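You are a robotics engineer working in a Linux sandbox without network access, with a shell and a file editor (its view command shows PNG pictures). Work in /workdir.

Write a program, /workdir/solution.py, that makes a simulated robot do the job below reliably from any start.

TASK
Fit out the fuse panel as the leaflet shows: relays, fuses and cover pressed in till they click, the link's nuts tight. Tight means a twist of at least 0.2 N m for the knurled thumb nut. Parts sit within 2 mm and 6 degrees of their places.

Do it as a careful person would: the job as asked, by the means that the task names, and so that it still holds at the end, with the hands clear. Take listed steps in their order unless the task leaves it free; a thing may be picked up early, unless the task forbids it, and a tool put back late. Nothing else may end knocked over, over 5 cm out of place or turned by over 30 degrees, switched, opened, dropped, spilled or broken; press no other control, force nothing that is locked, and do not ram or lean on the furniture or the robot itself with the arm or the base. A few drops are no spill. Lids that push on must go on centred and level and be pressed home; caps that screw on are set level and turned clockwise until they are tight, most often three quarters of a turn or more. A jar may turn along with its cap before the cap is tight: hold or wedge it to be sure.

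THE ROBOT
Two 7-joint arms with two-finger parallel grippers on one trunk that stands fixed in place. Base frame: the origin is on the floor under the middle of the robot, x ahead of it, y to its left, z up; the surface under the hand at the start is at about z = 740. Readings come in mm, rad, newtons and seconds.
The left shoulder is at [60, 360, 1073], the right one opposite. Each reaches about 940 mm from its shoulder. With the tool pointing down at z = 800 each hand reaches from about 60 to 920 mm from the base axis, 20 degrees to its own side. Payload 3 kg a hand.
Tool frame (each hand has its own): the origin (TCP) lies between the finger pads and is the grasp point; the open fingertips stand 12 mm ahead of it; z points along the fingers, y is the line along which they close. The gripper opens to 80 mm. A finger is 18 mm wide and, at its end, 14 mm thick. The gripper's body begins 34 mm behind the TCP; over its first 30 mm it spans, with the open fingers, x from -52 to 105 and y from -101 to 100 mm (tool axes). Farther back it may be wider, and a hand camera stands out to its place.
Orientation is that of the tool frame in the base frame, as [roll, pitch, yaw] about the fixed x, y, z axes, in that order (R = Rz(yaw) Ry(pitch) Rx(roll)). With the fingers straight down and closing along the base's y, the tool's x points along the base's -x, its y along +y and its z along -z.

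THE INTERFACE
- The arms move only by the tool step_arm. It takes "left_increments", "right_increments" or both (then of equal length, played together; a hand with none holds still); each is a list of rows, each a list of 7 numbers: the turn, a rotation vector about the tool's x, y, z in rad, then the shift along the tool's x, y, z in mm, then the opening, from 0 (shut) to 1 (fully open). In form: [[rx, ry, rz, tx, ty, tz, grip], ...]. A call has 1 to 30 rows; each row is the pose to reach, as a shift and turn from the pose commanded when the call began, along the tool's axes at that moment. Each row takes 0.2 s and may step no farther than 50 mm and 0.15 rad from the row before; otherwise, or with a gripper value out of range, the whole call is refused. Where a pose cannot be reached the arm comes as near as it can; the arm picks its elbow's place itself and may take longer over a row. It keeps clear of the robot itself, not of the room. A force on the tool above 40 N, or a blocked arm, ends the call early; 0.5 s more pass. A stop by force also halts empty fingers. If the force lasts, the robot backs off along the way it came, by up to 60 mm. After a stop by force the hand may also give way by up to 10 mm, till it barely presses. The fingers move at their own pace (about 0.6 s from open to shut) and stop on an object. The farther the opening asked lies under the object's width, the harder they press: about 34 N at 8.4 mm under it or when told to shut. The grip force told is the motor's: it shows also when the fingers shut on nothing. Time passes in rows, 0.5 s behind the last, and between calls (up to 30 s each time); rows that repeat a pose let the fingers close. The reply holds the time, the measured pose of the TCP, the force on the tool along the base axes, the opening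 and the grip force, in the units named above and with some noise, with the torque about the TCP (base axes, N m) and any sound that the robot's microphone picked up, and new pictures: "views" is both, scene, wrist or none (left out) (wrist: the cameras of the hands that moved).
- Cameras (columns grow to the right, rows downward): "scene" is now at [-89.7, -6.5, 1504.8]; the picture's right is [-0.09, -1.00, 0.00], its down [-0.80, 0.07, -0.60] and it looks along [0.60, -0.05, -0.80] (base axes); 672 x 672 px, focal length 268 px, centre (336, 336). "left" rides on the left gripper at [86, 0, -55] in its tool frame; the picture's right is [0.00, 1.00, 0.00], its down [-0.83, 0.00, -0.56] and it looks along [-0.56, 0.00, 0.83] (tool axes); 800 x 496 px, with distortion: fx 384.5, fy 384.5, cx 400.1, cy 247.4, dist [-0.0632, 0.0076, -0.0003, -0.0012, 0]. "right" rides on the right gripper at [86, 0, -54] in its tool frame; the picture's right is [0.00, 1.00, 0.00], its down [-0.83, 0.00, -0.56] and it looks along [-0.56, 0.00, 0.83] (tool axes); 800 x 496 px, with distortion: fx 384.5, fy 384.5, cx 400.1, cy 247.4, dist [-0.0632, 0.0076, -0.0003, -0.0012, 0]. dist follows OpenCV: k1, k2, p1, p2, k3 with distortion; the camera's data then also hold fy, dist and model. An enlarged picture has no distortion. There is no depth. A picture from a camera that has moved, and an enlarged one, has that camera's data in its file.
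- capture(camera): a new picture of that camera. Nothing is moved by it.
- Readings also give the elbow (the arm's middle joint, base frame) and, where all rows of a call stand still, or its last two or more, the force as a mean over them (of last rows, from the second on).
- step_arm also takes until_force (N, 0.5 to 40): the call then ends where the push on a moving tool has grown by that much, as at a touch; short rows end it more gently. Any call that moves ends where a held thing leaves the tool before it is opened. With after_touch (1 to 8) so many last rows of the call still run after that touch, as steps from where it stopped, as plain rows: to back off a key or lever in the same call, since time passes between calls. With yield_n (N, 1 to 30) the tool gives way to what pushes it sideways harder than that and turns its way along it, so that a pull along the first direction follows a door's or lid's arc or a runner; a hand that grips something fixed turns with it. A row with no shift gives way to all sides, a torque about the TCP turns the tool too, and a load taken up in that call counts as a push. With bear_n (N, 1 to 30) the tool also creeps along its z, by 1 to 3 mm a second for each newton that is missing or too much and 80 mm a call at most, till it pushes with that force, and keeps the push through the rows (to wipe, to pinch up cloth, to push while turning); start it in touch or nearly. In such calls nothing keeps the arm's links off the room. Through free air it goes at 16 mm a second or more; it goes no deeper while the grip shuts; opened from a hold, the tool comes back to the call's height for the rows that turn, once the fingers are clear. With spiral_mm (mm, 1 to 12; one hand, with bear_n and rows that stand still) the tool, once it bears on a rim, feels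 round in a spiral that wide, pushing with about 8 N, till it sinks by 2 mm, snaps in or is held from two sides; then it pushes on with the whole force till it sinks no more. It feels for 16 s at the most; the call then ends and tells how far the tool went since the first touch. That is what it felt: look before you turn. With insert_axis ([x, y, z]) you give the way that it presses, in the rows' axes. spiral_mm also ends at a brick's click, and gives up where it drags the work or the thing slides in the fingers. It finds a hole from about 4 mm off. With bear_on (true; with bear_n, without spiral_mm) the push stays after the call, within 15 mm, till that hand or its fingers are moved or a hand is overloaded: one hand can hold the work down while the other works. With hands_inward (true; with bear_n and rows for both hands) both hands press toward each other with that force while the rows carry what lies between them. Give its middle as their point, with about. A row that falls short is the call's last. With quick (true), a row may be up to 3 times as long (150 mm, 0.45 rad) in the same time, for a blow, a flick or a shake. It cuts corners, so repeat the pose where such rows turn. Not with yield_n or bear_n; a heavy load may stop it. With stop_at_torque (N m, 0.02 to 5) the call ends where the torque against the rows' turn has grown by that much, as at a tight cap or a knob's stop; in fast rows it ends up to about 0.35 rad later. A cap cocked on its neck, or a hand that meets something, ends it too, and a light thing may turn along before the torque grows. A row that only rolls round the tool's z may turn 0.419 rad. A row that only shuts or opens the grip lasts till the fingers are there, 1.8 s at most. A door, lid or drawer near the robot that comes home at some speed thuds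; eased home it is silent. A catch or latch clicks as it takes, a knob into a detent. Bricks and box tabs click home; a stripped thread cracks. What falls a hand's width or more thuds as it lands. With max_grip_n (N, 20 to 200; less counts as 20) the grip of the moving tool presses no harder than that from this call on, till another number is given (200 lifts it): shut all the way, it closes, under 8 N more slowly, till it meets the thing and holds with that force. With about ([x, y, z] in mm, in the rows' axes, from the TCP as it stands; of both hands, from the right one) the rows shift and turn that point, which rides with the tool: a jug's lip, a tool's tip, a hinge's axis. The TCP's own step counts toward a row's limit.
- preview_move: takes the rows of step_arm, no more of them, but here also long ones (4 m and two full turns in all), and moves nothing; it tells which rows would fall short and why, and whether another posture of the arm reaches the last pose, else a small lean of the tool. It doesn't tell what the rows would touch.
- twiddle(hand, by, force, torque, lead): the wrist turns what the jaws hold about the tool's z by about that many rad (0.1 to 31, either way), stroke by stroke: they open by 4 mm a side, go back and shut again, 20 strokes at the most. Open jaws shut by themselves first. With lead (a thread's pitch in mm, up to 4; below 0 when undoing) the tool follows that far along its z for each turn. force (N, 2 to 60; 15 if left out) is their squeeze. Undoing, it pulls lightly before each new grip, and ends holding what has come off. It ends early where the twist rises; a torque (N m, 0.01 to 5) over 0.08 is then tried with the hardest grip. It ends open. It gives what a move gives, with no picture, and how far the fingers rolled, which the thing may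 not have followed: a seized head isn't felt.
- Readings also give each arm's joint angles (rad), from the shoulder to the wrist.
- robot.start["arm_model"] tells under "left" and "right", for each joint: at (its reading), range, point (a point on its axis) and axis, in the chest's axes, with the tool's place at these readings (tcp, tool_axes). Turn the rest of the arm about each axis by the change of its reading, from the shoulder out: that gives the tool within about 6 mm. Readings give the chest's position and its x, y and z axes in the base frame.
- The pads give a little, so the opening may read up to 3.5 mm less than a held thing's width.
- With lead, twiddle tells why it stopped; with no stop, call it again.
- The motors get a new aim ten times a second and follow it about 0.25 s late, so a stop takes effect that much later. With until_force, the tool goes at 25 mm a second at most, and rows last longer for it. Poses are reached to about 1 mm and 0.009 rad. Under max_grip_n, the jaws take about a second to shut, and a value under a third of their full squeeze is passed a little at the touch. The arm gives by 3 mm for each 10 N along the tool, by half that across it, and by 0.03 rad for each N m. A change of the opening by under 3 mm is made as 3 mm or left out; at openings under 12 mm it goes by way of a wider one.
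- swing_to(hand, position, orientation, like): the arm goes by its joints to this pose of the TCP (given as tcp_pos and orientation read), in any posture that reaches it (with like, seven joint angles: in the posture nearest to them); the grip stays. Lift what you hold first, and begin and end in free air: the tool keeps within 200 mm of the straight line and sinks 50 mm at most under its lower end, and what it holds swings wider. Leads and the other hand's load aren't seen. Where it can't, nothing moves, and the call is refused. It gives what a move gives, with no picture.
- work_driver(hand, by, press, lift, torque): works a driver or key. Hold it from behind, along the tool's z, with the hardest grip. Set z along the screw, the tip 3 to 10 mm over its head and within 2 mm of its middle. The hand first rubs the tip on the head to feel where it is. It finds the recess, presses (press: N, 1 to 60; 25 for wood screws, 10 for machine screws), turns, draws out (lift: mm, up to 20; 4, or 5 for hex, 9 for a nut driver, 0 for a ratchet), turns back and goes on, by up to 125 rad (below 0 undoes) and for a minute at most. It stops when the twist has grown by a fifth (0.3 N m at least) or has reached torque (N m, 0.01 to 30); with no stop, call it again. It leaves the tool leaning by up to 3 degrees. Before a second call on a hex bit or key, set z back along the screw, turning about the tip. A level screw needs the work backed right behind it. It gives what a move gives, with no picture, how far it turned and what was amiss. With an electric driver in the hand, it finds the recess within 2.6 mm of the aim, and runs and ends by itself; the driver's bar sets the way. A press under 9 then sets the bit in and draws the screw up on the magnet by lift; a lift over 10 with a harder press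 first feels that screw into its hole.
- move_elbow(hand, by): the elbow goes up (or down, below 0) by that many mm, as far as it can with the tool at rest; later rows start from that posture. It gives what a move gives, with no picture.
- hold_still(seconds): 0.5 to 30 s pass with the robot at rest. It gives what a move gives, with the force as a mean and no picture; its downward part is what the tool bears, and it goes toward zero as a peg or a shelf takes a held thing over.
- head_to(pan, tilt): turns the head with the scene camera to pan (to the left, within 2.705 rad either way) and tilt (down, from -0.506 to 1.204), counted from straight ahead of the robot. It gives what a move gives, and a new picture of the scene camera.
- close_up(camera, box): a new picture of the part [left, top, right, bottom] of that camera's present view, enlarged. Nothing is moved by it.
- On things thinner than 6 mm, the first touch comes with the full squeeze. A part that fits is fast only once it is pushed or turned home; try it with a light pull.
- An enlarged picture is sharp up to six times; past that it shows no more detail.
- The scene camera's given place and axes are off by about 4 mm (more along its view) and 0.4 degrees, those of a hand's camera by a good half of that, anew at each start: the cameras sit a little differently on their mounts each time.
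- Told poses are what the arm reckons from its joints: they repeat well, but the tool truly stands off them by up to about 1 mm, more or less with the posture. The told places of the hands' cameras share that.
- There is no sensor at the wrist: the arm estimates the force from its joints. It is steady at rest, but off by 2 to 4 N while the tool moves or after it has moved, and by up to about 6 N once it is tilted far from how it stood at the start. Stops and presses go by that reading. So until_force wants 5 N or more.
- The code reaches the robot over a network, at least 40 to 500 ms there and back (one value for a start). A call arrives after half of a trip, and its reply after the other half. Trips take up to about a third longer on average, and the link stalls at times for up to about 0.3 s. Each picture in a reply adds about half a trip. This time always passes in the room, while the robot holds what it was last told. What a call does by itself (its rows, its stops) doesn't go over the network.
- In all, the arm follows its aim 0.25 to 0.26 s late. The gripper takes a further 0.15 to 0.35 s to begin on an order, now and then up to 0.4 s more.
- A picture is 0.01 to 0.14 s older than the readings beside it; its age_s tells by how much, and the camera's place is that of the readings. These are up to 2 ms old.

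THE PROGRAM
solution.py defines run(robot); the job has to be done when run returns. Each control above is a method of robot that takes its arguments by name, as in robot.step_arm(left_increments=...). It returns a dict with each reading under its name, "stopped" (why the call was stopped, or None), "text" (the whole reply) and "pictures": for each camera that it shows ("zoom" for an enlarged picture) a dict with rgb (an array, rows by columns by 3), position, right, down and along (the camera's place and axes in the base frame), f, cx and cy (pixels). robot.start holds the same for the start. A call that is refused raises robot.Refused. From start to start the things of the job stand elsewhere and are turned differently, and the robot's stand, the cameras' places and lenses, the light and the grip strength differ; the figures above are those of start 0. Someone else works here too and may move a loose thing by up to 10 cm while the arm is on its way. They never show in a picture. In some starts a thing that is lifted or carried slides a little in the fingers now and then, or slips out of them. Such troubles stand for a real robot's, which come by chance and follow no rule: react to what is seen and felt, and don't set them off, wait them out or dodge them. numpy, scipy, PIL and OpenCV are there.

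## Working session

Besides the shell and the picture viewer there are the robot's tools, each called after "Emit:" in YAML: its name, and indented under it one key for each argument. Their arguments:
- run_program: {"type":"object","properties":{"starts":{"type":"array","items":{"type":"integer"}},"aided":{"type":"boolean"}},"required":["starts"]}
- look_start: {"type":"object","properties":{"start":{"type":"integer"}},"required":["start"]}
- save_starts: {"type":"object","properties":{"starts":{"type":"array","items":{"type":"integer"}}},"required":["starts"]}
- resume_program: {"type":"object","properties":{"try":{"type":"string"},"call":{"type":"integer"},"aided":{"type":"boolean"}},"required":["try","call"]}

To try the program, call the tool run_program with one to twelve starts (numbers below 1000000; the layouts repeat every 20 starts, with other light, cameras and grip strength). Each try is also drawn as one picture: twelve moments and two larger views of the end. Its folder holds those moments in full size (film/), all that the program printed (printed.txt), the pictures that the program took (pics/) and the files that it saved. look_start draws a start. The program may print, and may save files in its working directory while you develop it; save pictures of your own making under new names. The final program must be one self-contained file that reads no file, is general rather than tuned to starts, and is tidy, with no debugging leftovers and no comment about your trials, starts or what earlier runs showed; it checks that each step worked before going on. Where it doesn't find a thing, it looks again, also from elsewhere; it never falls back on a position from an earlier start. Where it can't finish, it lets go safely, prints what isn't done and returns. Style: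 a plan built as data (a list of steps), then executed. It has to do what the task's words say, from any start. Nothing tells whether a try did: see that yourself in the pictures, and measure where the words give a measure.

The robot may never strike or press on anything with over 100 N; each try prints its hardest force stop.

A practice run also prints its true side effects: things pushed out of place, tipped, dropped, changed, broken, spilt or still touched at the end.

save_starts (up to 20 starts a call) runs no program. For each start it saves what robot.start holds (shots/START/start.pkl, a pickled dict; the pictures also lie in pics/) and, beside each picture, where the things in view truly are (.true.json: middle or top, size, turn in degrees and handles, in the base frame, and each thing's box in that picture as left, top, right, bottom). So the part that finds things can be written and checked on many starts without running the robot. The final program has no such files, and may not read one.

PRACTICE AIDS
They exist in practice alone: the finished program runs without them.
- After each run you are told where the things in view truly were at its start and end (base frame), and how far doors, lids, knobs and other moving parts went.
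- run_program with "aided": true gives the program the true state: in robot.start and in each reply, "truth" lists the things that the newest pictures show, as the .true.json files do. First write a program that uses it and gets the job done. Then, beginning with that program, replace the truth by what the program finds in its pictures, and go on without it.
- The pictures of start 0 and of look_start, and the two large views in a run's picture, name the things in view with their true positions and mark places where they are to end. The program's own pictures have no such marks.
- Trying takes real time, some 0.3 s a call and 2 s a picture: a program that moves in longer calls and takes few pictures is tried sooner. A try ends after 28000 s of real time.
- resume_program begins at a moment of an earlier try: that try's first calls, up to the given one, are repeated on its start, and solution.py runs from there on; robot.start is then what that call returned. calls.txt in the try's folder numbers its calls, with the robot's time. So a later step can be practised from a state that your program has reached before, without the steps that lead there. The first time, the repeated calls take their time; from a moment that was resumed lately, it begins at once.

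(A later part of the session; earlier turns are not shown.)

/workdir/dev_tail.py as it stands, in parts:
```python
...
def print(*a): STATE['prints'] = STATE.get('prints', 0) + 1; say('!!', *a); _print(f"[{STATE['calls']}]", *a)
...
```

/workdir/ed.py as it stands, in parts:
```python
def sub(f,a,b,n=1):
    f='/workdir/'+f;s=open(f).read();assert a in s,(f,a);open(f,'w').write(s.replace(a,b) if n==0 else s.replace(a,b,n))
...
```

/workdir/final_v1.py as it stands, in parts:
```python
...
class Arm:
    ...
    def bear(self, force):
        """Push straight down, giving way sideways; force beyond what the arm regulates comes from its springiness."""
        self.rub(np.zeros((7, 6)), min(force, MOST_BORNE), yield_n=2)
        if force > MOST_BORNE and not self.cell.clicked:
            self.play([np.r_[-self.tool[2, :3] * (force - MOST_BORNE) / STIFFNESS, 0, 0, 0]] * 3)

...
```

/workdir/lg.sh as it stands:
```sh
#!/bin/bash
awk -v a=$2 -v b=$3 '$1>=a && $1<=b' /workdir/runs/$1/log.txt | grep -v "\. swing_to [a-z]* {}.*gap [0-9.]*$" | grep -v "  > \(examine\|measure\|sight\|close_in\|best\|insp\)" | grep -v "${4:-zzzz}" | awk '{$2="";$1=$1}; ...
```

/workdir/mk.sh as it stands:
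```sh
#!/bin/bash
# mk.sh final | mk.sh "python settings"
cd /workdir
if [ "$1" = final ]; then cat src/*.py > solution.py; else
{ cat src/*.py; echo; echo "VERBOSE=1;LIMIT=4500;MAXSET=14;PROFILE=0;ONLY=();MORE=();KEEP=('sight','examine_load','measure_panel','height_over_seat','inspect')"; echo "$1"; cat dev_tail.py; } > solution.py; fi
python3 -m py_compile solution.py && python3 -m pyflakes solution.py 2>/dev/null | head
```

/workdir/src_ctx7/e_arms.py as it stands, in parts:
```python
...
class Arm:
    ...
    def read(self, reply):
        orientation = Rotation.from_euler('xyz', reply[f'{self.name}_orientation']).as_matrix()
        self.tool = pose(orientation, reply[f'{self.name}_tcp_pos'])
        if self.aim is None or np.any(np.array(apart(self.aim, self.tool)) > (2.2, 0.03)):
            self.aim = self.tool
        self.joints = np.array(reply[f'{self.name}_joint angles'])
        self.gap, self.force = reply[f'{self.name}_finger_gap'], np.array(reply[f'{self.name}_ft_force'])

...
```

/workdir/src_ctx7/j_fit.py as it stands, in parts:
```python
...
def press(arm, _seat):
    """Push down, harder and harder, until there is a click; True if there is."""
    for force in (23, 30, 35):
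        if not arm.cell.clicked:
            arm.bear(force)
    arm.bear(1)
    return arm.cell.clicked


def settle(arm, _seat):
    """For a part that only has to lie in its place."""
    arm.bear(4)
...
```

```bash
cd /workdir && find runs/025_start104 -maxdepth 1 | head -20; find runs/023_start20 -maxdepth 1 -not -name 'fit_*' | head -20; ./lg.sh 023_start20 200 262 | cut -c1-200
```

```text
runs/025_start104
runs/025_start104/film
runs/025_start104/calls.txt
runs/025_start104/solution.py
runs/025_start104/printed.txt
runs/025_start104/pics
runs/025_start104/film.png
runs/023_start20
runs/023_start20/log.txt
runs/023_start20/film
runs/023_start20/calls.txt
runs/023_start20/solution.py
runs/023_start20/printed.txt
runs/023_start20/pics
runs/023_start20/film.png
200  . left [521.6 -53.2 833.9] F [0.5 2.4 -0.4] gap 36.0
201  . left [519.1 -14.8 857.3] F [-0.8 0.7 -1.3] gap 36.0
201  aimerr [-0.5 0. 0.1] 0.006
203  = h0 in tool[-1. -0. 17.1] up[0.0, -0.0, -1.0] gap28.0 lag1.1 sup0.77/62 terr[-0.1 2.5 -0.5]
203  > insert right
205  = h0 in tool[-1.2 -0.1 21.1] up[-0.01, -0.0, -1.0] gap28.0 lag0.6 sup0.85/63 terr[-0.6 1.6 -1.9]
205  !! green fuse at (-28, 96) on the panel: the green fuse has slid in the fingers
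206  = h0 in tool[-1.2 -0.1 21.1] up[-0.01, -0.01, -1.0] gap28.0 lag0.7 sup0.85/63 terr[-0.6 1.6 -1.9]
206  > put_down right
208  . right {uf: 6} [451.9 -168.8 782.9] F [1.2 -0.3 1.9] gap 28.0 stopped in row 2 (right hand): TOUCH
209  . right [451.9 -168.8 782.8] F [1.2 -0.1 1.7] gap 28.0
209  aimerr [0. 0. -0.7] 0.000
210  . right [451.9 -168.8 783.4] F [1.5 0.4 1.4] gap 36.0
211  . right [451.2 -168.6 828.2] F [1.3 -1.1 -0.4] gap 36.0
211  aimerr [-0.6 0.4 -0.3] 0.000
211  > look_for green fuse
217  = (array([460.7, -167.8, 743.6]), [-0.01, 1.0, -0.01]) terr[0.4 1.3 -0.4]
217  = green fuse left h0 cost3.8 tilt0.01 genes[-1.57, 11.17, -9.91, 0.0, 0.0, -0.0, 0.01, 0.0, 6.9] at[449.6 -167.7 753.6]
217  > pick_up
223  = [460.1 -170.4 743.2] sup0.89/148 terr[-0.3 -1.3 -0.7]
224  . left [465.8 -164.6 854. ] F [-0.9 0.1 -1.6] gap 45.2
226  = sup0.85/67 d[0.7 0.4 0.1] a0.002 terr[0.4 -0.9 -0.7]
227  . left {uf: 7.0} [449.8 -170.1 780.7] F [-1.5 -0.3 -1.4] gap 45.2
227  aimerr [-0.4 -0.3 0.5] 0.002
228  . left {uf: 7.0} [450.5 -170.4 753.2] F [-0.2 -0.9 -1.2] gap 45.2
228  aimerr [0.3 -0.5 0. ] 0.003
229  . left [450.5 -170.4 753.4] F [-0.1 -0.9 -1.2] gap 28.0
229  = miss[0.3 -0.5 0.2] gap28.0
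230  . left [450.3 -169.5 808.3] F [0.3 -0.1 -0.6] gap 28.0
230  aimerr [0.1 0.4 0.1] 0.003
231  = h0 in tool[-10.3 -0. 10. ] up[-1.0, -0.0, 0.01] gap28.0 lag0.3 sup0.82/52 terr[0.2 -0.5 -0.7]
231  > hand_over left cost0.7 h0 tilt0.00
232  . right [280.1 -379.8 1159.9] F [-0.2 0.7 2. ] gap 38.8
234  = h0 in tool[-10.1 0. 12.9] up[-1.0, -0.0, 0.04] gap28.0 lag0.3 sup0.81/53 terr[0.5 -2. -0.3]
236  = sup0.80/42 d[-1.6 4.7 0.4] a0.012 terr[-1.2 2.5 0.1]
237  . right {uf: 7.0} [564. -80. 846.4] F [1. -1.3 -0.3] gap 38.8
237  aimerr [-0.3 -0.3 0.3] 0.004
238  . right {uf: 7.0} [557.9 -56. 835.1] F [-0.6 -1.2 0.2] gap 38.8
238  aimerr [0. -0.3 -0.5] 0.003
239  . right [558.1 -55.5 835.1] F [0.8 -1.1 -0.3] gap 28.0
239  = miss[0.2 0.2 -0.5] gap28.0
240  . left [552.5 -32.4 836.1] F [-1. 0.2 -1. ] gap 36.0
241  . left [549.6 -12.4 875.9] F [-0.5 -1. -2.8] gap 36.0
241  aimerr [-0.4 -0.3 -0.2] 0.003
243  = h0 in tool[-0.4 -0.1 14. ] up[0.01, 0.0, -1.0] gap28.0 lag0.9 sup0.82/61 terr[-0.3 2.1 -0.2]
243  > insert right
246  = h0 in tool[-1.4 -0.1 14.7] up[-0.01, -0.0, -1.0] gap28.0 lag1.1 sup0.84/62 terr[-0.6 1.7 -2.1]
247  = [630.4 -88.7 738.8] yaw0.06 sup0.88/181
248  . right {uf: 7.0} [602.4 5.9 810.5] F [0.6 -0.6 1.6] gap 28.0
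248  aimerr [0.3 0.2 0. ] 0.004
249  = h0 in tool[-1.5 -0.1 14.8] up[-0.02, 0.0, -1.0] gap28.0 lag1.0 sup0.81/62 terr[-0.5 1.5 -2.6]
250  = [630. -88.9 738.9] yaw0.06 sup0.86/156
251  . right {uf: 7.0} [601.4 5. 807.7] F [1.5 0.5 1. ] gap 28.0
251  aimerr [-0.4 -0.3 -0. ] 0.003
252  . right {uf: 7.0} [602.6 5.8 789.4] F [1. -0.2 1.3] gap 28.0 stopped in row 6 (right hand): TOUCH
253  . right {bear: 16} [602.5 5.6 789.4] F [1.6 -0.5 14.9] gap 28.0
253  > press right
254  . right {bear: 23} [602.2 5.6 789.1] F [0.4 -0.2 23.5] gap 28.0
255  . right {bear: 30} [600.8 6. 784.5] F [-0.4 0.9 28.3] gap 28.0 heard: snap
256  . right {bear: 1} [600.4 6.2 784.9] F [1.1 2.4 3.1] gap 28.0
256  = click True F[1.1 2.4 3.1] z31.2
256  = fast True felt -1.8
257  . right [600.4 5.4 784.2] F [0.4 0.1 0.6] gap 36.0
258  . right [599.2 4.1 828.7] F [0.2 0.8 1.3] gap 36.0
258  aimerr [-0.6 -1.1 -1.2] 0.009
258  > work_on yellow fuse at (-28, 72) on the panel
258  = yellow fuse right h0 cost4.2 tilt0.30 genes[-1.59, 8.94, -11.26, 0.0, 1.0, 0.0, 0.0, -0.24, 7.51] at[496.2 196.2 759.5]
258  > pick_up
262  = [490.2 195.7 747.3] sup0.82/151 terr[-0.8 1.2 -0.7]
```

```bash
cd /workdir && cat > snaps.py <<'E'
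import re,glob,sys,numpy as np
f=lambda s:np.array(s.split(),float)
rows=[]
for pre in sys.argv[1:]:
  for d in sorted(glob.glob(f'runs/{pre}_start*')):
    L=open(d+'/log.txt').read().split('\n');job=''
    for i,l in enumerate(L):
        if '> work_on' in l: job=l.split('work_on')[1].split()[1]
        if 'heard' in l and 'snap' in l and ' . ' in l.replace('  ',' '):
            st=[(j,L[j]) for j in range(max(0,i-6),min(len(L),i+9)) if 'step_arm' in L[j] or 'hold_still' in L[j]]
            k=[j for j,_ in st].index(i) if i in [j for j,_ in st] else None
            if k is None or k==0 or k+1>=len(st): continue
            def g(s):
                m=re.search(r'\} \[(.*?)\] F \[(.*?)\]',s);b=re.search(r"bear_n': ([\d.]+)",s);return f(m[1]),f(m[2]),float(b[1]) if b else 0
            a,b,c=g(st[k-1][1]),g(st[k][1]),g(st[k+1][1])
            felt=[x for x in L[i:i+12] if 'felt' in x]
            rows.append((job,d[5:],l.split()[0],b[2],a[0][2]-b[0][2],c[0][2]-b[0][2],b[1][2],c[1][2],float(felt[0].split()[-1]) if felt else np.nan,'stopped' in l))
for job in ('fuse','relay','cover'):
    R=[r for r in rows if r[0]==job];A=np.array([r[3:9] for r in R]);print(job,len(R))
    for n,c in zip(('bear','drop','rise','Fsnap','Fafter','felt'),A.T): print('  ',n,np.nanpercentile(c,[0,2,10,50,90,98,100]).round(1))
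    if job=='fuse':
        for r in sorted(R,key=lambda r:r[4]-r[5])[:14]: print(r[1],r[2],np.round(r[3:9],1),r[9])
E
python3 snaps.py 020 022 023; find runs/023_start20/film | head -20
```

```text
fuse 180
   bear [ 0.  0. 23. 30. 30. 30. 30.]
   drop [ 1.8  2.4  3.3  4.3  5.4  6.3 14.5]
   rise [-9.000e-01  0.000e+00  1.000e-01  3.000e-01  5.000e-01  3.799e+02
  3.805e+02]
   Fsnap [-1.2 -0.   2.8 25.8 30.3 31.4 32.1]
   Fafter [-0.9 -0.6  0.1  1.5  2.9  3.5  5.7]
   felt [-5.1 -3.  -2.7 -1.  -0.2  0.2  0.8]
023_start25 252 [ 3.000e+01  3.000e+00  3.802e+02  0.000e+00  5.000e-01 -2.000e-01] True
023_start21 296 [ 3.000e+01  3.400e+00  3.805e+02  1.300e+00  2.000e-01 -2.000e-01] True
023_start25 360 [ 3.000e+01  3.200e+00  3.799e+02 -3.000e-01  1.600e+00  6.000e-01] True
023_start26 256 [ 23.    4.  379.9   2.8   0.   -0.7] True
023_start36 271 [ 30.    4.4 380.    1.6   0.   -0.8] True
023_start36 243 [ 30.    2.8 378.1   0.6   0.8  -0. ] True
020_start1 263 [ 30.    2.6 270.1   2.8  -0.8  -0.3] True
020_start4 293 [  0.    2.3 269.7   0.7   0.5   0.3] True
022_start2 316 [ 3.000e+01  2.400e+00  2.687e+02  1.300e+00 -1.000e-01  1.000e-01] True
020_start4 361 [ 3.000e+01  3.600e+00  2.697e+02  1.900e+00 -2.000e-01 -5.000e-01] True
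020_start16 277 [ 0.000e+00  3.800e+00  2.698e+02 -1.000e-01  1.000e-01 -7.000e-01] True
022_start9 246 [ 30.    3.9 269.9  -1.2   1.3  -0.4] True
020_start6 275 [ 30.    3.6 269.5   0.7   0.3  -0.9] True
020_start5 240 [ 3.000e+01  3.700e+00  2.694e+02  2.800e+00  9.000e-01 -2.000e-01] True
relay 86
   bear [ 0.  0. 23. 30. 30. 30. 30.]
   drop [ 1.3  1.6  2.5  3.5  4.6 14.3 17.2]
   rise [-8.000e-01 -1.000e-01  0.000e+00  1.000e-01  2.000e-01  8.030e+01
  3.686e+02]
   Fsnap [-0.4  0.2 11.  24.6 30.  31.1 31.5]
   Fafter [-1.3 -1.1 -0.4  1.   2.2  2.6  3.6]
   felt [-0.9 -0.7 -0.5  0.1  0.6  1.1  1.7]
cover 27
   bear [22. 22. 22. 22. 22. 23. 23.]
   drop [0.9 1.  1.1 1.5 6.6 7.4 7.5]
   rise [0.  0.  0.  0.  0.  0.6 1.1]
   Fsnap [17.8 18.6 19.6 21.3 22.5 23.  23.5]
   Fafter [-0.7 -0.6 -0.5  0.9  1.7  2.7  2.8]
   felt [-1.6 -1.6 -1.3 -0.7 -0.5 -0.4 -0.4]
runs/023_start20/film
runs/023_start20/film/05_316s.png
runs/023_start20/film/09_1035s.png
runs/023_start20/film/02_95s.png
runs/023_start20/film/08_746s.png
runs/023_start20/film/11_1453s.png
runs/023_start20/film/10_1197s.png
runs/023_start20/film/00_0s.png
runs/023_start20/film/04_252s.png
runs/023_start20/film/03_177s.png
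runs/023_start20/film/07_544s.png
runs/023_start20/film/06_438s.png
runs/023_start20/film/01_43s.png
```

```bash
cd /workdir && for s in 104 105; do python3 - <<E
L=[l.split() for l in open('runs/025_start$s/calls.txt')]
c={'swing_to':'w','close_up':'c','step_arm':'s','hold_still':'H','twiddle':'T'}
S=''.join(c.get(l[3],'?') for l in L)
import re
for m in re.finditer(r'cc[sH]{7,}',S): print(m.start()+1,m.end(),m[0],[round(float(L[i][1])-float(L[i-1][1]),1) for i in range(m.start()+2,m.end())])
print()
E
done; find runs/025_start104/pics -name '*.png' | sort | sed -n '100,104p'
```

```text
76 86 ccsssssssss [1.1, 1.5, 2.0, 2.0, 1.9, 2.0, 1.9, 1.2, 1.2]
141 150 ccssssssss [1.0, 1.3, 2.0, 2.0, 1.9, 2.0, 1.2, 1.0]
182 191 ccssssssss [1.0, 1.4, 2.0, 2.0, 1.9, 2.0, 1.2, 1.0]
222 230 ccsssssss [1.0, 1.7, 2.0, 1.9, 2.0, 1.5, 1.0]
260 269 ccssssssss [1.2, 1.9, 2.0, 1.9, 2.0, 2.0, 1.5, 0.9]
287 296 ccssssssss [1.1, 1.9, 1.9, 2.0, 2.0, 2.0, 1.1, 1.0]
352 362 ccsssssssss [1.1, 2.0, 2.0, 2.0, 2.0, 2.0, 1.9, 1.2, 1.1]
416 424 ccsssssss [1.1, 1.6, 2.0, 2.0, 2.0, 1.4, 1.0]

75 84 ccssssssss [0.9, 1.7, 2.0, 2.0, 1.9, 2.0, 1.4, 1.2]
116 124 ccsssssss [1.0, 1.7, 2.0, 2.0, 1.9, 1.5, 0.9]
157 166 ccssssssss [1.0, 1.6, 2.0, 1.9, 2.0, 2.0, 1.6, 1.0]
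196 205 ccssssssss [1.0, 1.8, 1.9, 2.0, 2.0, 1.9, 1.5, 1.0]
224 234 ccsssHsssss [1.1, 1.7, 1.2, 1.2, 2.0, 1.9, 2.0, 1.2, 1.0]
298 306 ccsssssss [0.9, 1.9, 2.0, 1.9, 2.0, 1.2, 0.9]
325 344 ccssssssssssssssssss [1.0, 2.0, 2.0, 1.9, 2.0, 2.0, 1.1, 2.0, 2.0, 3.8, 1.9, 2.0, 2.0, 1.9, 1.2, 2.0, 1.9, 1.1]
377 385 ccsssssss [1.1, 1.9, 2.0, 2.0, 2.0, 1.4, 1.0]
433 441 ccsssssss [1.1, 1.7, 2.0, 1.9, 2.0, 1.5, 1.0]
458 466 ccsssssss [1.0, 1.4, 1.9, 2.0, 2.0, 1.2, 1.0]

runs/025_start104/pics/294_zoom.png
runs/025_start104/pics/305_zoom.png
runs/025_start104/pics/307_zoom.png
runs/025_start104/pics/310_zoom.png
runs/025_start104/pics/316_zoom.png
```

```bash
cd /workdir && ./lg.sh 023_start25 354 364; ./lg.sh 020_start4 286 297; ./lg.sh 022_start2 310 320;  ./lg.sh 023_start36 238 247
```

```text
354  = h0 in tool[-3.5 -0. 9. ] up[-0.12, 0.0, -0.99] gap28.4 lag0.7 sup0.75/64 terr[-0.5 -0.6 -1.5]
355  = [730.3 -89.6 738.4] yaw0.08 sup0.82/150
356  . left {uf: 7.0} [702.5 -84.8 800.8] F [-1.2 -1.4 2.3] gap 28.4
356  aimerr [0.2 0.3 -0.1] 0.006
357  . left {uf: 7.0} [703.3 -85.2 784.2] F [0.2 -2.8 0.6] gap 28.4 stopped in row 6 (left hand): TOUCH
358  . left {bear: 16} [703. -85.1 783.9] F [1.2 -3.3 14.7] gap 28.4
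358  > press left
359  . left {bear: 23} [702.9 -85.1 783.7] F [-1.7 -3.5 23.3] gap 28.4
360  . left {bear: 30} [700.9 -85.2 780.5] F [-0.4 -2. -0.3] gap 28.4 heard: snap stopped in row 6 (left hand): the force on the tool passed its limit at 40 N (the readings are from after the stop); t
361  . hold_still right [279.9 -379.8 1160.4] F [-0.8 -0.4 1.6] gap 36.2
362  . left {bear: 1} [700.9 -85.2 780.5] F [1. -2.6 2. ] gap 28.4
362  = click True F[1. -2.6 2. ] z33.6
362  = fast True felt 0.6
363  . left [700.5 -84.9 779.9] F [0.7 -0.7 -1.6] gap 36.6
364  . left [700.2 -79.4 822.7] F [-1.6 1.9 -0.6] gap 36.4
364  aimerr [0.1 0.3 -2.5] 0.004
364  > work_on green fuse at (-28, -24) on the panel
364  = green fuse left h2 cost5.9 tilt0.17 genes[0.06, 2.11, -10.08, 0.0, 1.0, -0.0, -0.0, 0.0, 5.93] at[761.6 49.6 755.1]
364  > pick_up
286  = [530.2 -139.2 739.1] yaw0.02 sup0.80/226
287  . left {uf: 7.0} [502.6 -91.8 801.6] F [-1.9 1.5 1.3] gap 28.5
287  aimerr [0.4 -0.1 0.7] 0.006
288  . left {uf: 7.0} [502.9 -91.9 786.4] F [-1.3 1. -1.5] gap 28.5 stopped in row 6 (left hand): TOUCH
289  . left {bear: 16} [503.4 -92. 783.1] F [-2.9 2.2 16. ] gap 28.5
289  > press left
290  . left {bear: 23} [503.1 -92. 782.7] F [-4.4 2.3 22.9] gap 28.5
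291  . left {bear: 30} [502.7 -92.2 782.6] F [-1.7 0.8 29. ] gap 28.5
292  . left {bear: 30.0} [502.6 -92.2 782.5] F [-1.6 0.5 29.1] gap 28.5
293  . left [502.3 -92.5 780.2] F [-1.3 1. 0.7] gap 28.5 heard: snap stopped in row 3 (left hand): the force on the tool passed its limit at 40 N (the readings are from after the stop); the commanded 
294  . hold_still right [350. -370. 1049.9] F [0. 0. 0.5] gap 36.3
295  . left {bear: 1} [502.3 -92.5 780.2] F [-1.3 1.5 1.4] gap 28.5
295  = click True F[-1.3 1.5 1.4] z33.3
295  = fast True felt 0.3
296  . left [502. -92.8 779.8] F [-4.1 1.8 1.3] gap 36.9
297  . left [501.6 -90.4 825. ] F [-1.2 1. -1.7] gap 36.5
297  aimerr [-0.2 0.3 -0.2] 0.002
297  > work_on green fuse at (-28, 96) on the panel
297  > work_on yellow fuse at (-28, 72) on the panel
297  > work_on red fuse at (-28, 48) on the panel
297  > work_on green fuse at (-28, 96) on the panel
297  > work_on yellow fuse at (-28, 72) on the panel
297  > work_on red fuse at (-28, 48) on the panel
297  > work_on green fuse at (-28, 96) on the panel
297  > work_on yellow fuse at (-28, 72) on the panel
297  > work_on red fuse at (-28, 48) on the panel
297  > work_on yellow fuse at (-28, 24) on the panel
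297  = yellow fuse right h0 cost4.1 tilt0.01 genes[-1.59, 8.8, -11.25, -0.0, 1.0, -0.0, 0.0, 0.0, 5.97] at[413.2 33.3 760.3]
297  > pick_up
310  . left [552.1 -65.9 783.8] F [-1.6 2.4 33.7] gap 28.4
311  . left {bear: 1} [551.9 -65.8 783.8] F [1.8 1.2 1.7] gap 28.4
311  = click False F[1.8 1.2 1.7] z35.6
312  . left {bear: 9.6} [551.9 -65.9 783.8] F [-1.1 3.3 10.2] gap 28.4
313  . left {bear: 9.6} [552. -65.9 783.7] F [-0.1 1.6 8.6] gap 28.4
314  . left {bear: 16} [551.9 -65.8 783.7] F [0. 0.6 15.3] gap 28.4
314  > press left
315  . left {bear: 23} [551.9 -65.9 783.7] F [-0.8 1.7 22.5] gap 28.4
316  . left {bear: 30} [551.1 -66.3 781.3] F [-0.9 0.3 1.3] gap 28.4 heard: snap stopped in row 7 (left hand): the force on the tool passed its limit at 40 N (the readings are from after the stop); th
317  . hold_still right [349.9 -369.9 1050. ] F [-1.1 -0.1 -0.1] gap 41.2
318  . left {bear: 1} [551.1 -66.3 781.3] F [-1.2 -0.2 0.8] gap 28.4
318  = click True F[-1.2 -0.2 0.8] z33.1
318  = fast True felt 0.1
319  . left [551.1 -66.3 781.3] F [-1.6 -0.2 0. ] gap 36.4
320  . left [550.4 -53.4 823.7] F [-0.3 0.5 2.4] gap 36.4
320  aimerr [-0.3 0.1 -0.7] 0.002
320  > work_on orange fuse at (-28, 0) on the panel
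320  = orange fuse right h2 cost4.8 tilt0.01 genes[-3.14, 0.33, -10.04, -0.0, 1.0, 0.0, 0.0, -0.0, 5.06] at[514.1 235.4 759.2]
320  > pick_up
238  = [579.9 -90.9 738.7] yaw-0.26 sup0.81/147
239  . left {uf: 7.0} [552.1 -18.8 802.4] F [0.6 -1.8 1.1] gap 28.3
239  aimerr [0.1 -0.3 -0.2] 0.003
240  . left {uf: 7.0} [552.9 -18.5 786.1] F [1.2 -2.9 1.3] gap 28.3 stopped in row 6 (left hand): TOUCH
241  . left {bear: 16} [552.6 -18.5 785.2] F [-2. -1.3 16.5] gap 28.3
241  > press left
242  . left {bear: 23} [551.7 -18.8 784.4] F [-3. -2.7 21.2] gap 28.3
243  . left {bear: 30} [551. -18.6 781.6] F [0.8 -2.3 0.6] gap 28.3 heard: snap stopped in row 4 (left hand): the force on the tool passed its limit at 40 N (the readings are from after the stop); the
244  . hold_still right [280.4 -380.1 1159.7] F [0.2 1. 0.8] gap 41.3
245  . left {bear: 1} [551. -18.6 781.6] F [0.5 -2.7 1.3] gap 28.3
245  = click True F[0.5 -2.7 1.3] z33.0
245  = fast True felt -0.0
246  . left [551. -18.6 781.6] F [0.2 -2.7 0.9] gap 36.4
247  . left [550.1 -5.5 825.1] F [0.4 -2.9 0.3] gap 36.4
247  aimerr [0.4 0.3 0.4] 0.002
247  > work_on red fuse at (-28, 48) on the panel
247  = red fuse left h0 cost0.0 tilt0.01 genes[-0.01, 2.81, -8.94, 0.0, 1.0, 0.0, -0.0, 0.0, 5.04] at[569.8 198.9 778. ]
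247  > pick_up
```

```bash
cd /workdir && for s in 104 105; do python3 - <<E
L=[l.split() for l in open('runs/025_start$s/calls.txt')]
c={'swing_to':'w','close_up':'c','step_arm':'s','hold_still':'H','twiddle':'T'}
S=''.join(c.get(l[3],'?') for l in L)
import re
print([(m.start()+1,m.end(),S[:m.start()+2].count('c')) for m in re.finditer(r'cc[sH]{6,}',S)])
E
done; find runs/025_start104/pics -name '*.png' | sort | sed -n '104,160p' | xargs -n1 basename | tr '\n' ' '
```

```text
[(76, 86, 43), (141, 150, 64), (182, 191, 75), (222, 230, 86), (260, 269, 97), (287, 296, 105), (326, 333, 116), (352, 362, 124), (392, 399, 135), (416, 424, 143), (522, 529, 176)]
[(75, 84, 43), (116, 124, 54), (157, 166, 65), (196, 205, 76), (224, 234, 84), (298, 306, 105), (325, 344, 113), (377, 385, 124), (433, 441, 140), (458, 466, 148), (548, 555, 178)]
316_zoom.png 319_zoom.png 320_zoom.png 322_zoom.png 323_zoom.png 333_zoom.png 336_zoom.png 339_zoom.png 344_zoom.png 347_zoom.png 349_zoom.png 357_zoom.png 360_zoom.png 361_zoom.png 363_zoom.png 364_zoom.png 373_zoom.png 375_zoom.png 379_zoom.png 384_zoom.png 387_zoom.png 388_zoom.png 390_zoom.png 391_zoom.png 403_zoom.png 405_zoom.png 408_zoom.png 413_zoom.png 416_zoom.png 418_zoom.png 426_zoom.png 429_zoom.png 430_zoom.png 432_zoom.png 433_zoom.png 441_zoom.png 443_zoom.png 446_zoom.png 452_zoom.png 454_zoom.png 455_zoom.png 457_zoom.png 458_zoom.png 466_zoom.png 467_zoom.png 469_zoom.png 471_zoom.png 476_zoom.png 481_zoom.png 484_zoom.png 485_zoom.png 487_zoom.png 488_zoom.png 503_zoom.png 504_zoom.png 508_zoom.png 510_zoom.png 
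```

```bash
cd /workdir && cat > solution.py <<'E'
import numpy as np
from scipy.spatial.transform import Rotation
def run(robot):
    s = robot.start
    h = min(('left', 'right'), key=lambda h: s[h + '_tcp_pos'][2])
    def truth():
        t = robot.capture(camera='scene').get('truth', [])
        print('   ', [(x['name'][:3], x['centre'], x['tilt'], x['foot_top_z']) for x in t if 'blade' in x['name'] and 765 < x['centre'][2] < 775])
    R = Rotation.from_euler('xyz', s[h + '_orientation']).as_matrix()
    print(h, s[h + '_tcp_pos'], s[h + '_finger_gap'], s[h + '_ft_force'], R[2])
    truth()
    for f in (16, 1, 23, 1, 30, 1):
        r = robot.step_arm(**{h + '_increments': [[0] * 7] * 7}, bear_n=f, yield_n=2, insert_axis=(-R[2]).tolist())
        print(f, r[h + '_tcp_pos'], r[h + '_ft_force'], r['stopped'], 'snap' in r['text'])
        truth()
E
```

```text
(no output)
```

Emit:
resume_program:
  try: "025_start104"
  call: 331
  aided: true

```text
start 104: the program ran to its end; ended at 584 s after 13 calls; force stops 0; side effects: panel fuse is still touched; picture: runs/026_start104/film.png
truly, at the start (base frame, mm): copper battery link middle [477.0, -397.0, 752.0], turned -14.0 degrees; black plug-in relay middle [578.0, 6.0, 755.0], turned 85.0 degrees; blue plug-in relay middle [610.0, 204.0, 755.0], turned -107.0 degrees; grey plug-in relay middle [705.0, 115.0, 752.0], turned -161.0 degrees; green blade fuse middle [520.0, 31.0, 750.0], turned -138.0 degrees; yellow blade fuse middle [397.0, 187.0, 750.0], turned 174.0 degrees; red blade fuse middle [520.0, 153.0, 764.0], turned -90.0 degrees; yellow blade fuse middle [411.0, 35.0, 750.0], turned 174.0 degrees; orange blade fuse middle [450.0, 103.0, 764.0], turned -90.0 degrees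; green blade fuse middle [453.0, 16.0, 750.0], turned -90.0 degrees; knurled thumb nut middle [422.0, -456.0, 757.0], turned 76.0 degrees; knurled thumb nut middle [393.0, -246.0, 751.0], turned 170.0 degrees; clear fuse cover middle [608.0, -440.0, 760.0], turned 20.0 degrees; fuse rack board middle [510.0, 103.0, 750.0], turned -90.0 degrees; link parts board middle [494.0, -405.0, 743.0], turned -95.0 degrees; fuse panel plate middle [530.0, -140.0, 755.0], turned -90.0 degrees
truly, at the end (base frame, mm): copper battery link middle [477.0, -397.0, 752.0], turned -14.0 degrees; black plug-in relay middle [578.0, -56.0, 768.0], turned -90.0 degrees; blue plug-in relay middle [578.0, -104.0, 768.0], turned 90.0 degrees; grey plug-in relay middle [578.0, -152.0, 768.0], turned -90.0 degrees; green blade fuse middle [520.0, 31.0, 750.0], turned -140.0 degrees; yellow blade fuse middle [502.0, -68.0, 766.0], turned -90.0 degrees; red blade fuse middle [502.0, -92.0, 766.0], turned -90.0 degrees; yellow blade fuse middle [502.0, -116.0, 766.0], turned 90.0 degrees; orange blade fuse middle [450.0, 103.0, 764.0], turned -90.0 degrees; green blade fuse middle [502.0, -44.0, 766.0], turned -90.0 degrees; knurled thumb nut middle [422.0, -456.0, 757.0], turned 76.0 degrees; knurled thumb nut middle [393.0, -246.0, 751.0], turned 170.0 degrees; clear fuse cover middle [608.0, -440.0, 760.0], turned 20.0 degrees; fuse panel plate middle [530.0, -140.0, 755.0], turned -90.0 degrees; fuse rack board middle [510.0, 103.0, 750.0], turned -90.0 degrees; fuse panel leaflet middle [790.0, -140.0, 873.0], turned -90.0 degrees
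right [501.9, -117.8, 788.8] 28.1 [2.6, 1.4, 1.0] [-0.03099504  0.00159189 -0.99951827]
    [('yel', [502.0, -68.0, 766.0], 0, [749.0, 784.0]), ('red', [502.0, -92.0, 766.0], 0, [749.0, 783.0]), ('gre', [502.0, -44.0, 766.0], 0, [749.0, 784.0])]
16 [502.0, -117.8, 787.4] [-0.3, -2.3, 17.2] None False
    [('yel', [502.0, -68.0, 766.0], 0, [749.0, 784.0]), ('red', [502.0, -92.0, 766.0], 0, [749.0, 783.0]), ('gre', [502.0, -44.0, 766.0], 0, [749.0, 784.0])]
1 [502.1, -117.8, 787.5] [-0.6, -0.8, 2.4] None False
    [('yel', [502.0, -68.0, 766.0], 0, [749.0, 784.0]), ('red', [502.0, -92.0, 766.0], 0, [749.0, 783.0]), ('gre', [502.0, -44.0, 766.0], 0, [749.0, 784.0])]
23 [502.1, -117.6, 787.2] [-1.7, 0.8, 22.0] None False
    [('yel', [502.0, -68.0, 766.0], 0, [749.0, 784.0]), ('red', [502.0, -92.0, 766.0], 0, [749.0, 783.0]), ('gre', [502.0, -44.0, 766.0], 0, [749.0, 784.0])]
1 [502.2, -117.4, 787.4] [-0.6, -0.6, 2.2] None False
    [('yel', [502.0, -68.0, 766.0], 0, [749.0, 784.0]), ('red', [502.0, -92.0, 766.0], 0, [749.0, 783.0]), ('gre', [502.0, -44.0, 766.0], 0, [749.0, 784.0])]
30 [502.1, -116.6, 785.6] [-1.4, -0.7, 27.8] None False
    [('yel', [502.0, -68.0, 766.0], 0, [749.0, 784.0]), ('red', [502.0, -92.0, 766.0], 0, [749.0, 783.0]), ('gre', [502.0, -44.0, 766.0], 0, [749.0, 784.0])]
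1 [502.0, -116.8, 785.9] [3.6, -0.2, -0.2] None False
    [('yel', [502.0, -68.0, 766.0], 0, [749.0, 784.0]), ('red', [502.0, -92.0, 766.0], 0, [749.0, 783.0]), ('gre', [502.0, -44.0, 766.0], 0, [749.0, 784.0])]
```

```bash
cd /workdir && python3 - <<'E'
from ed import *
sub('src/j_fit.py', """            arm.bear(force)
    arm.bear(1)
    return arm.cell.clicked
""", """            arm.bear(force)
    arm.bear(1)
    if arm.cell.clicked:  # the catch takes a little before the part is right down
        arm.bear(20)
        arm.bear(1)
    return arm.cell.clicked
""")
E
./mk.sh final && python3 lint.py && cp solution.py final_v2.py; diff final_v1.py final_v2.py
```

```text
unused ['run']
press ['_seat']
settle ['_seat']
2350a2351,2353
>     if arm.cell.clicked:  # the catch takes a little before the part is right down
>         arm.bear(20)
>         arm.bear(1)
```

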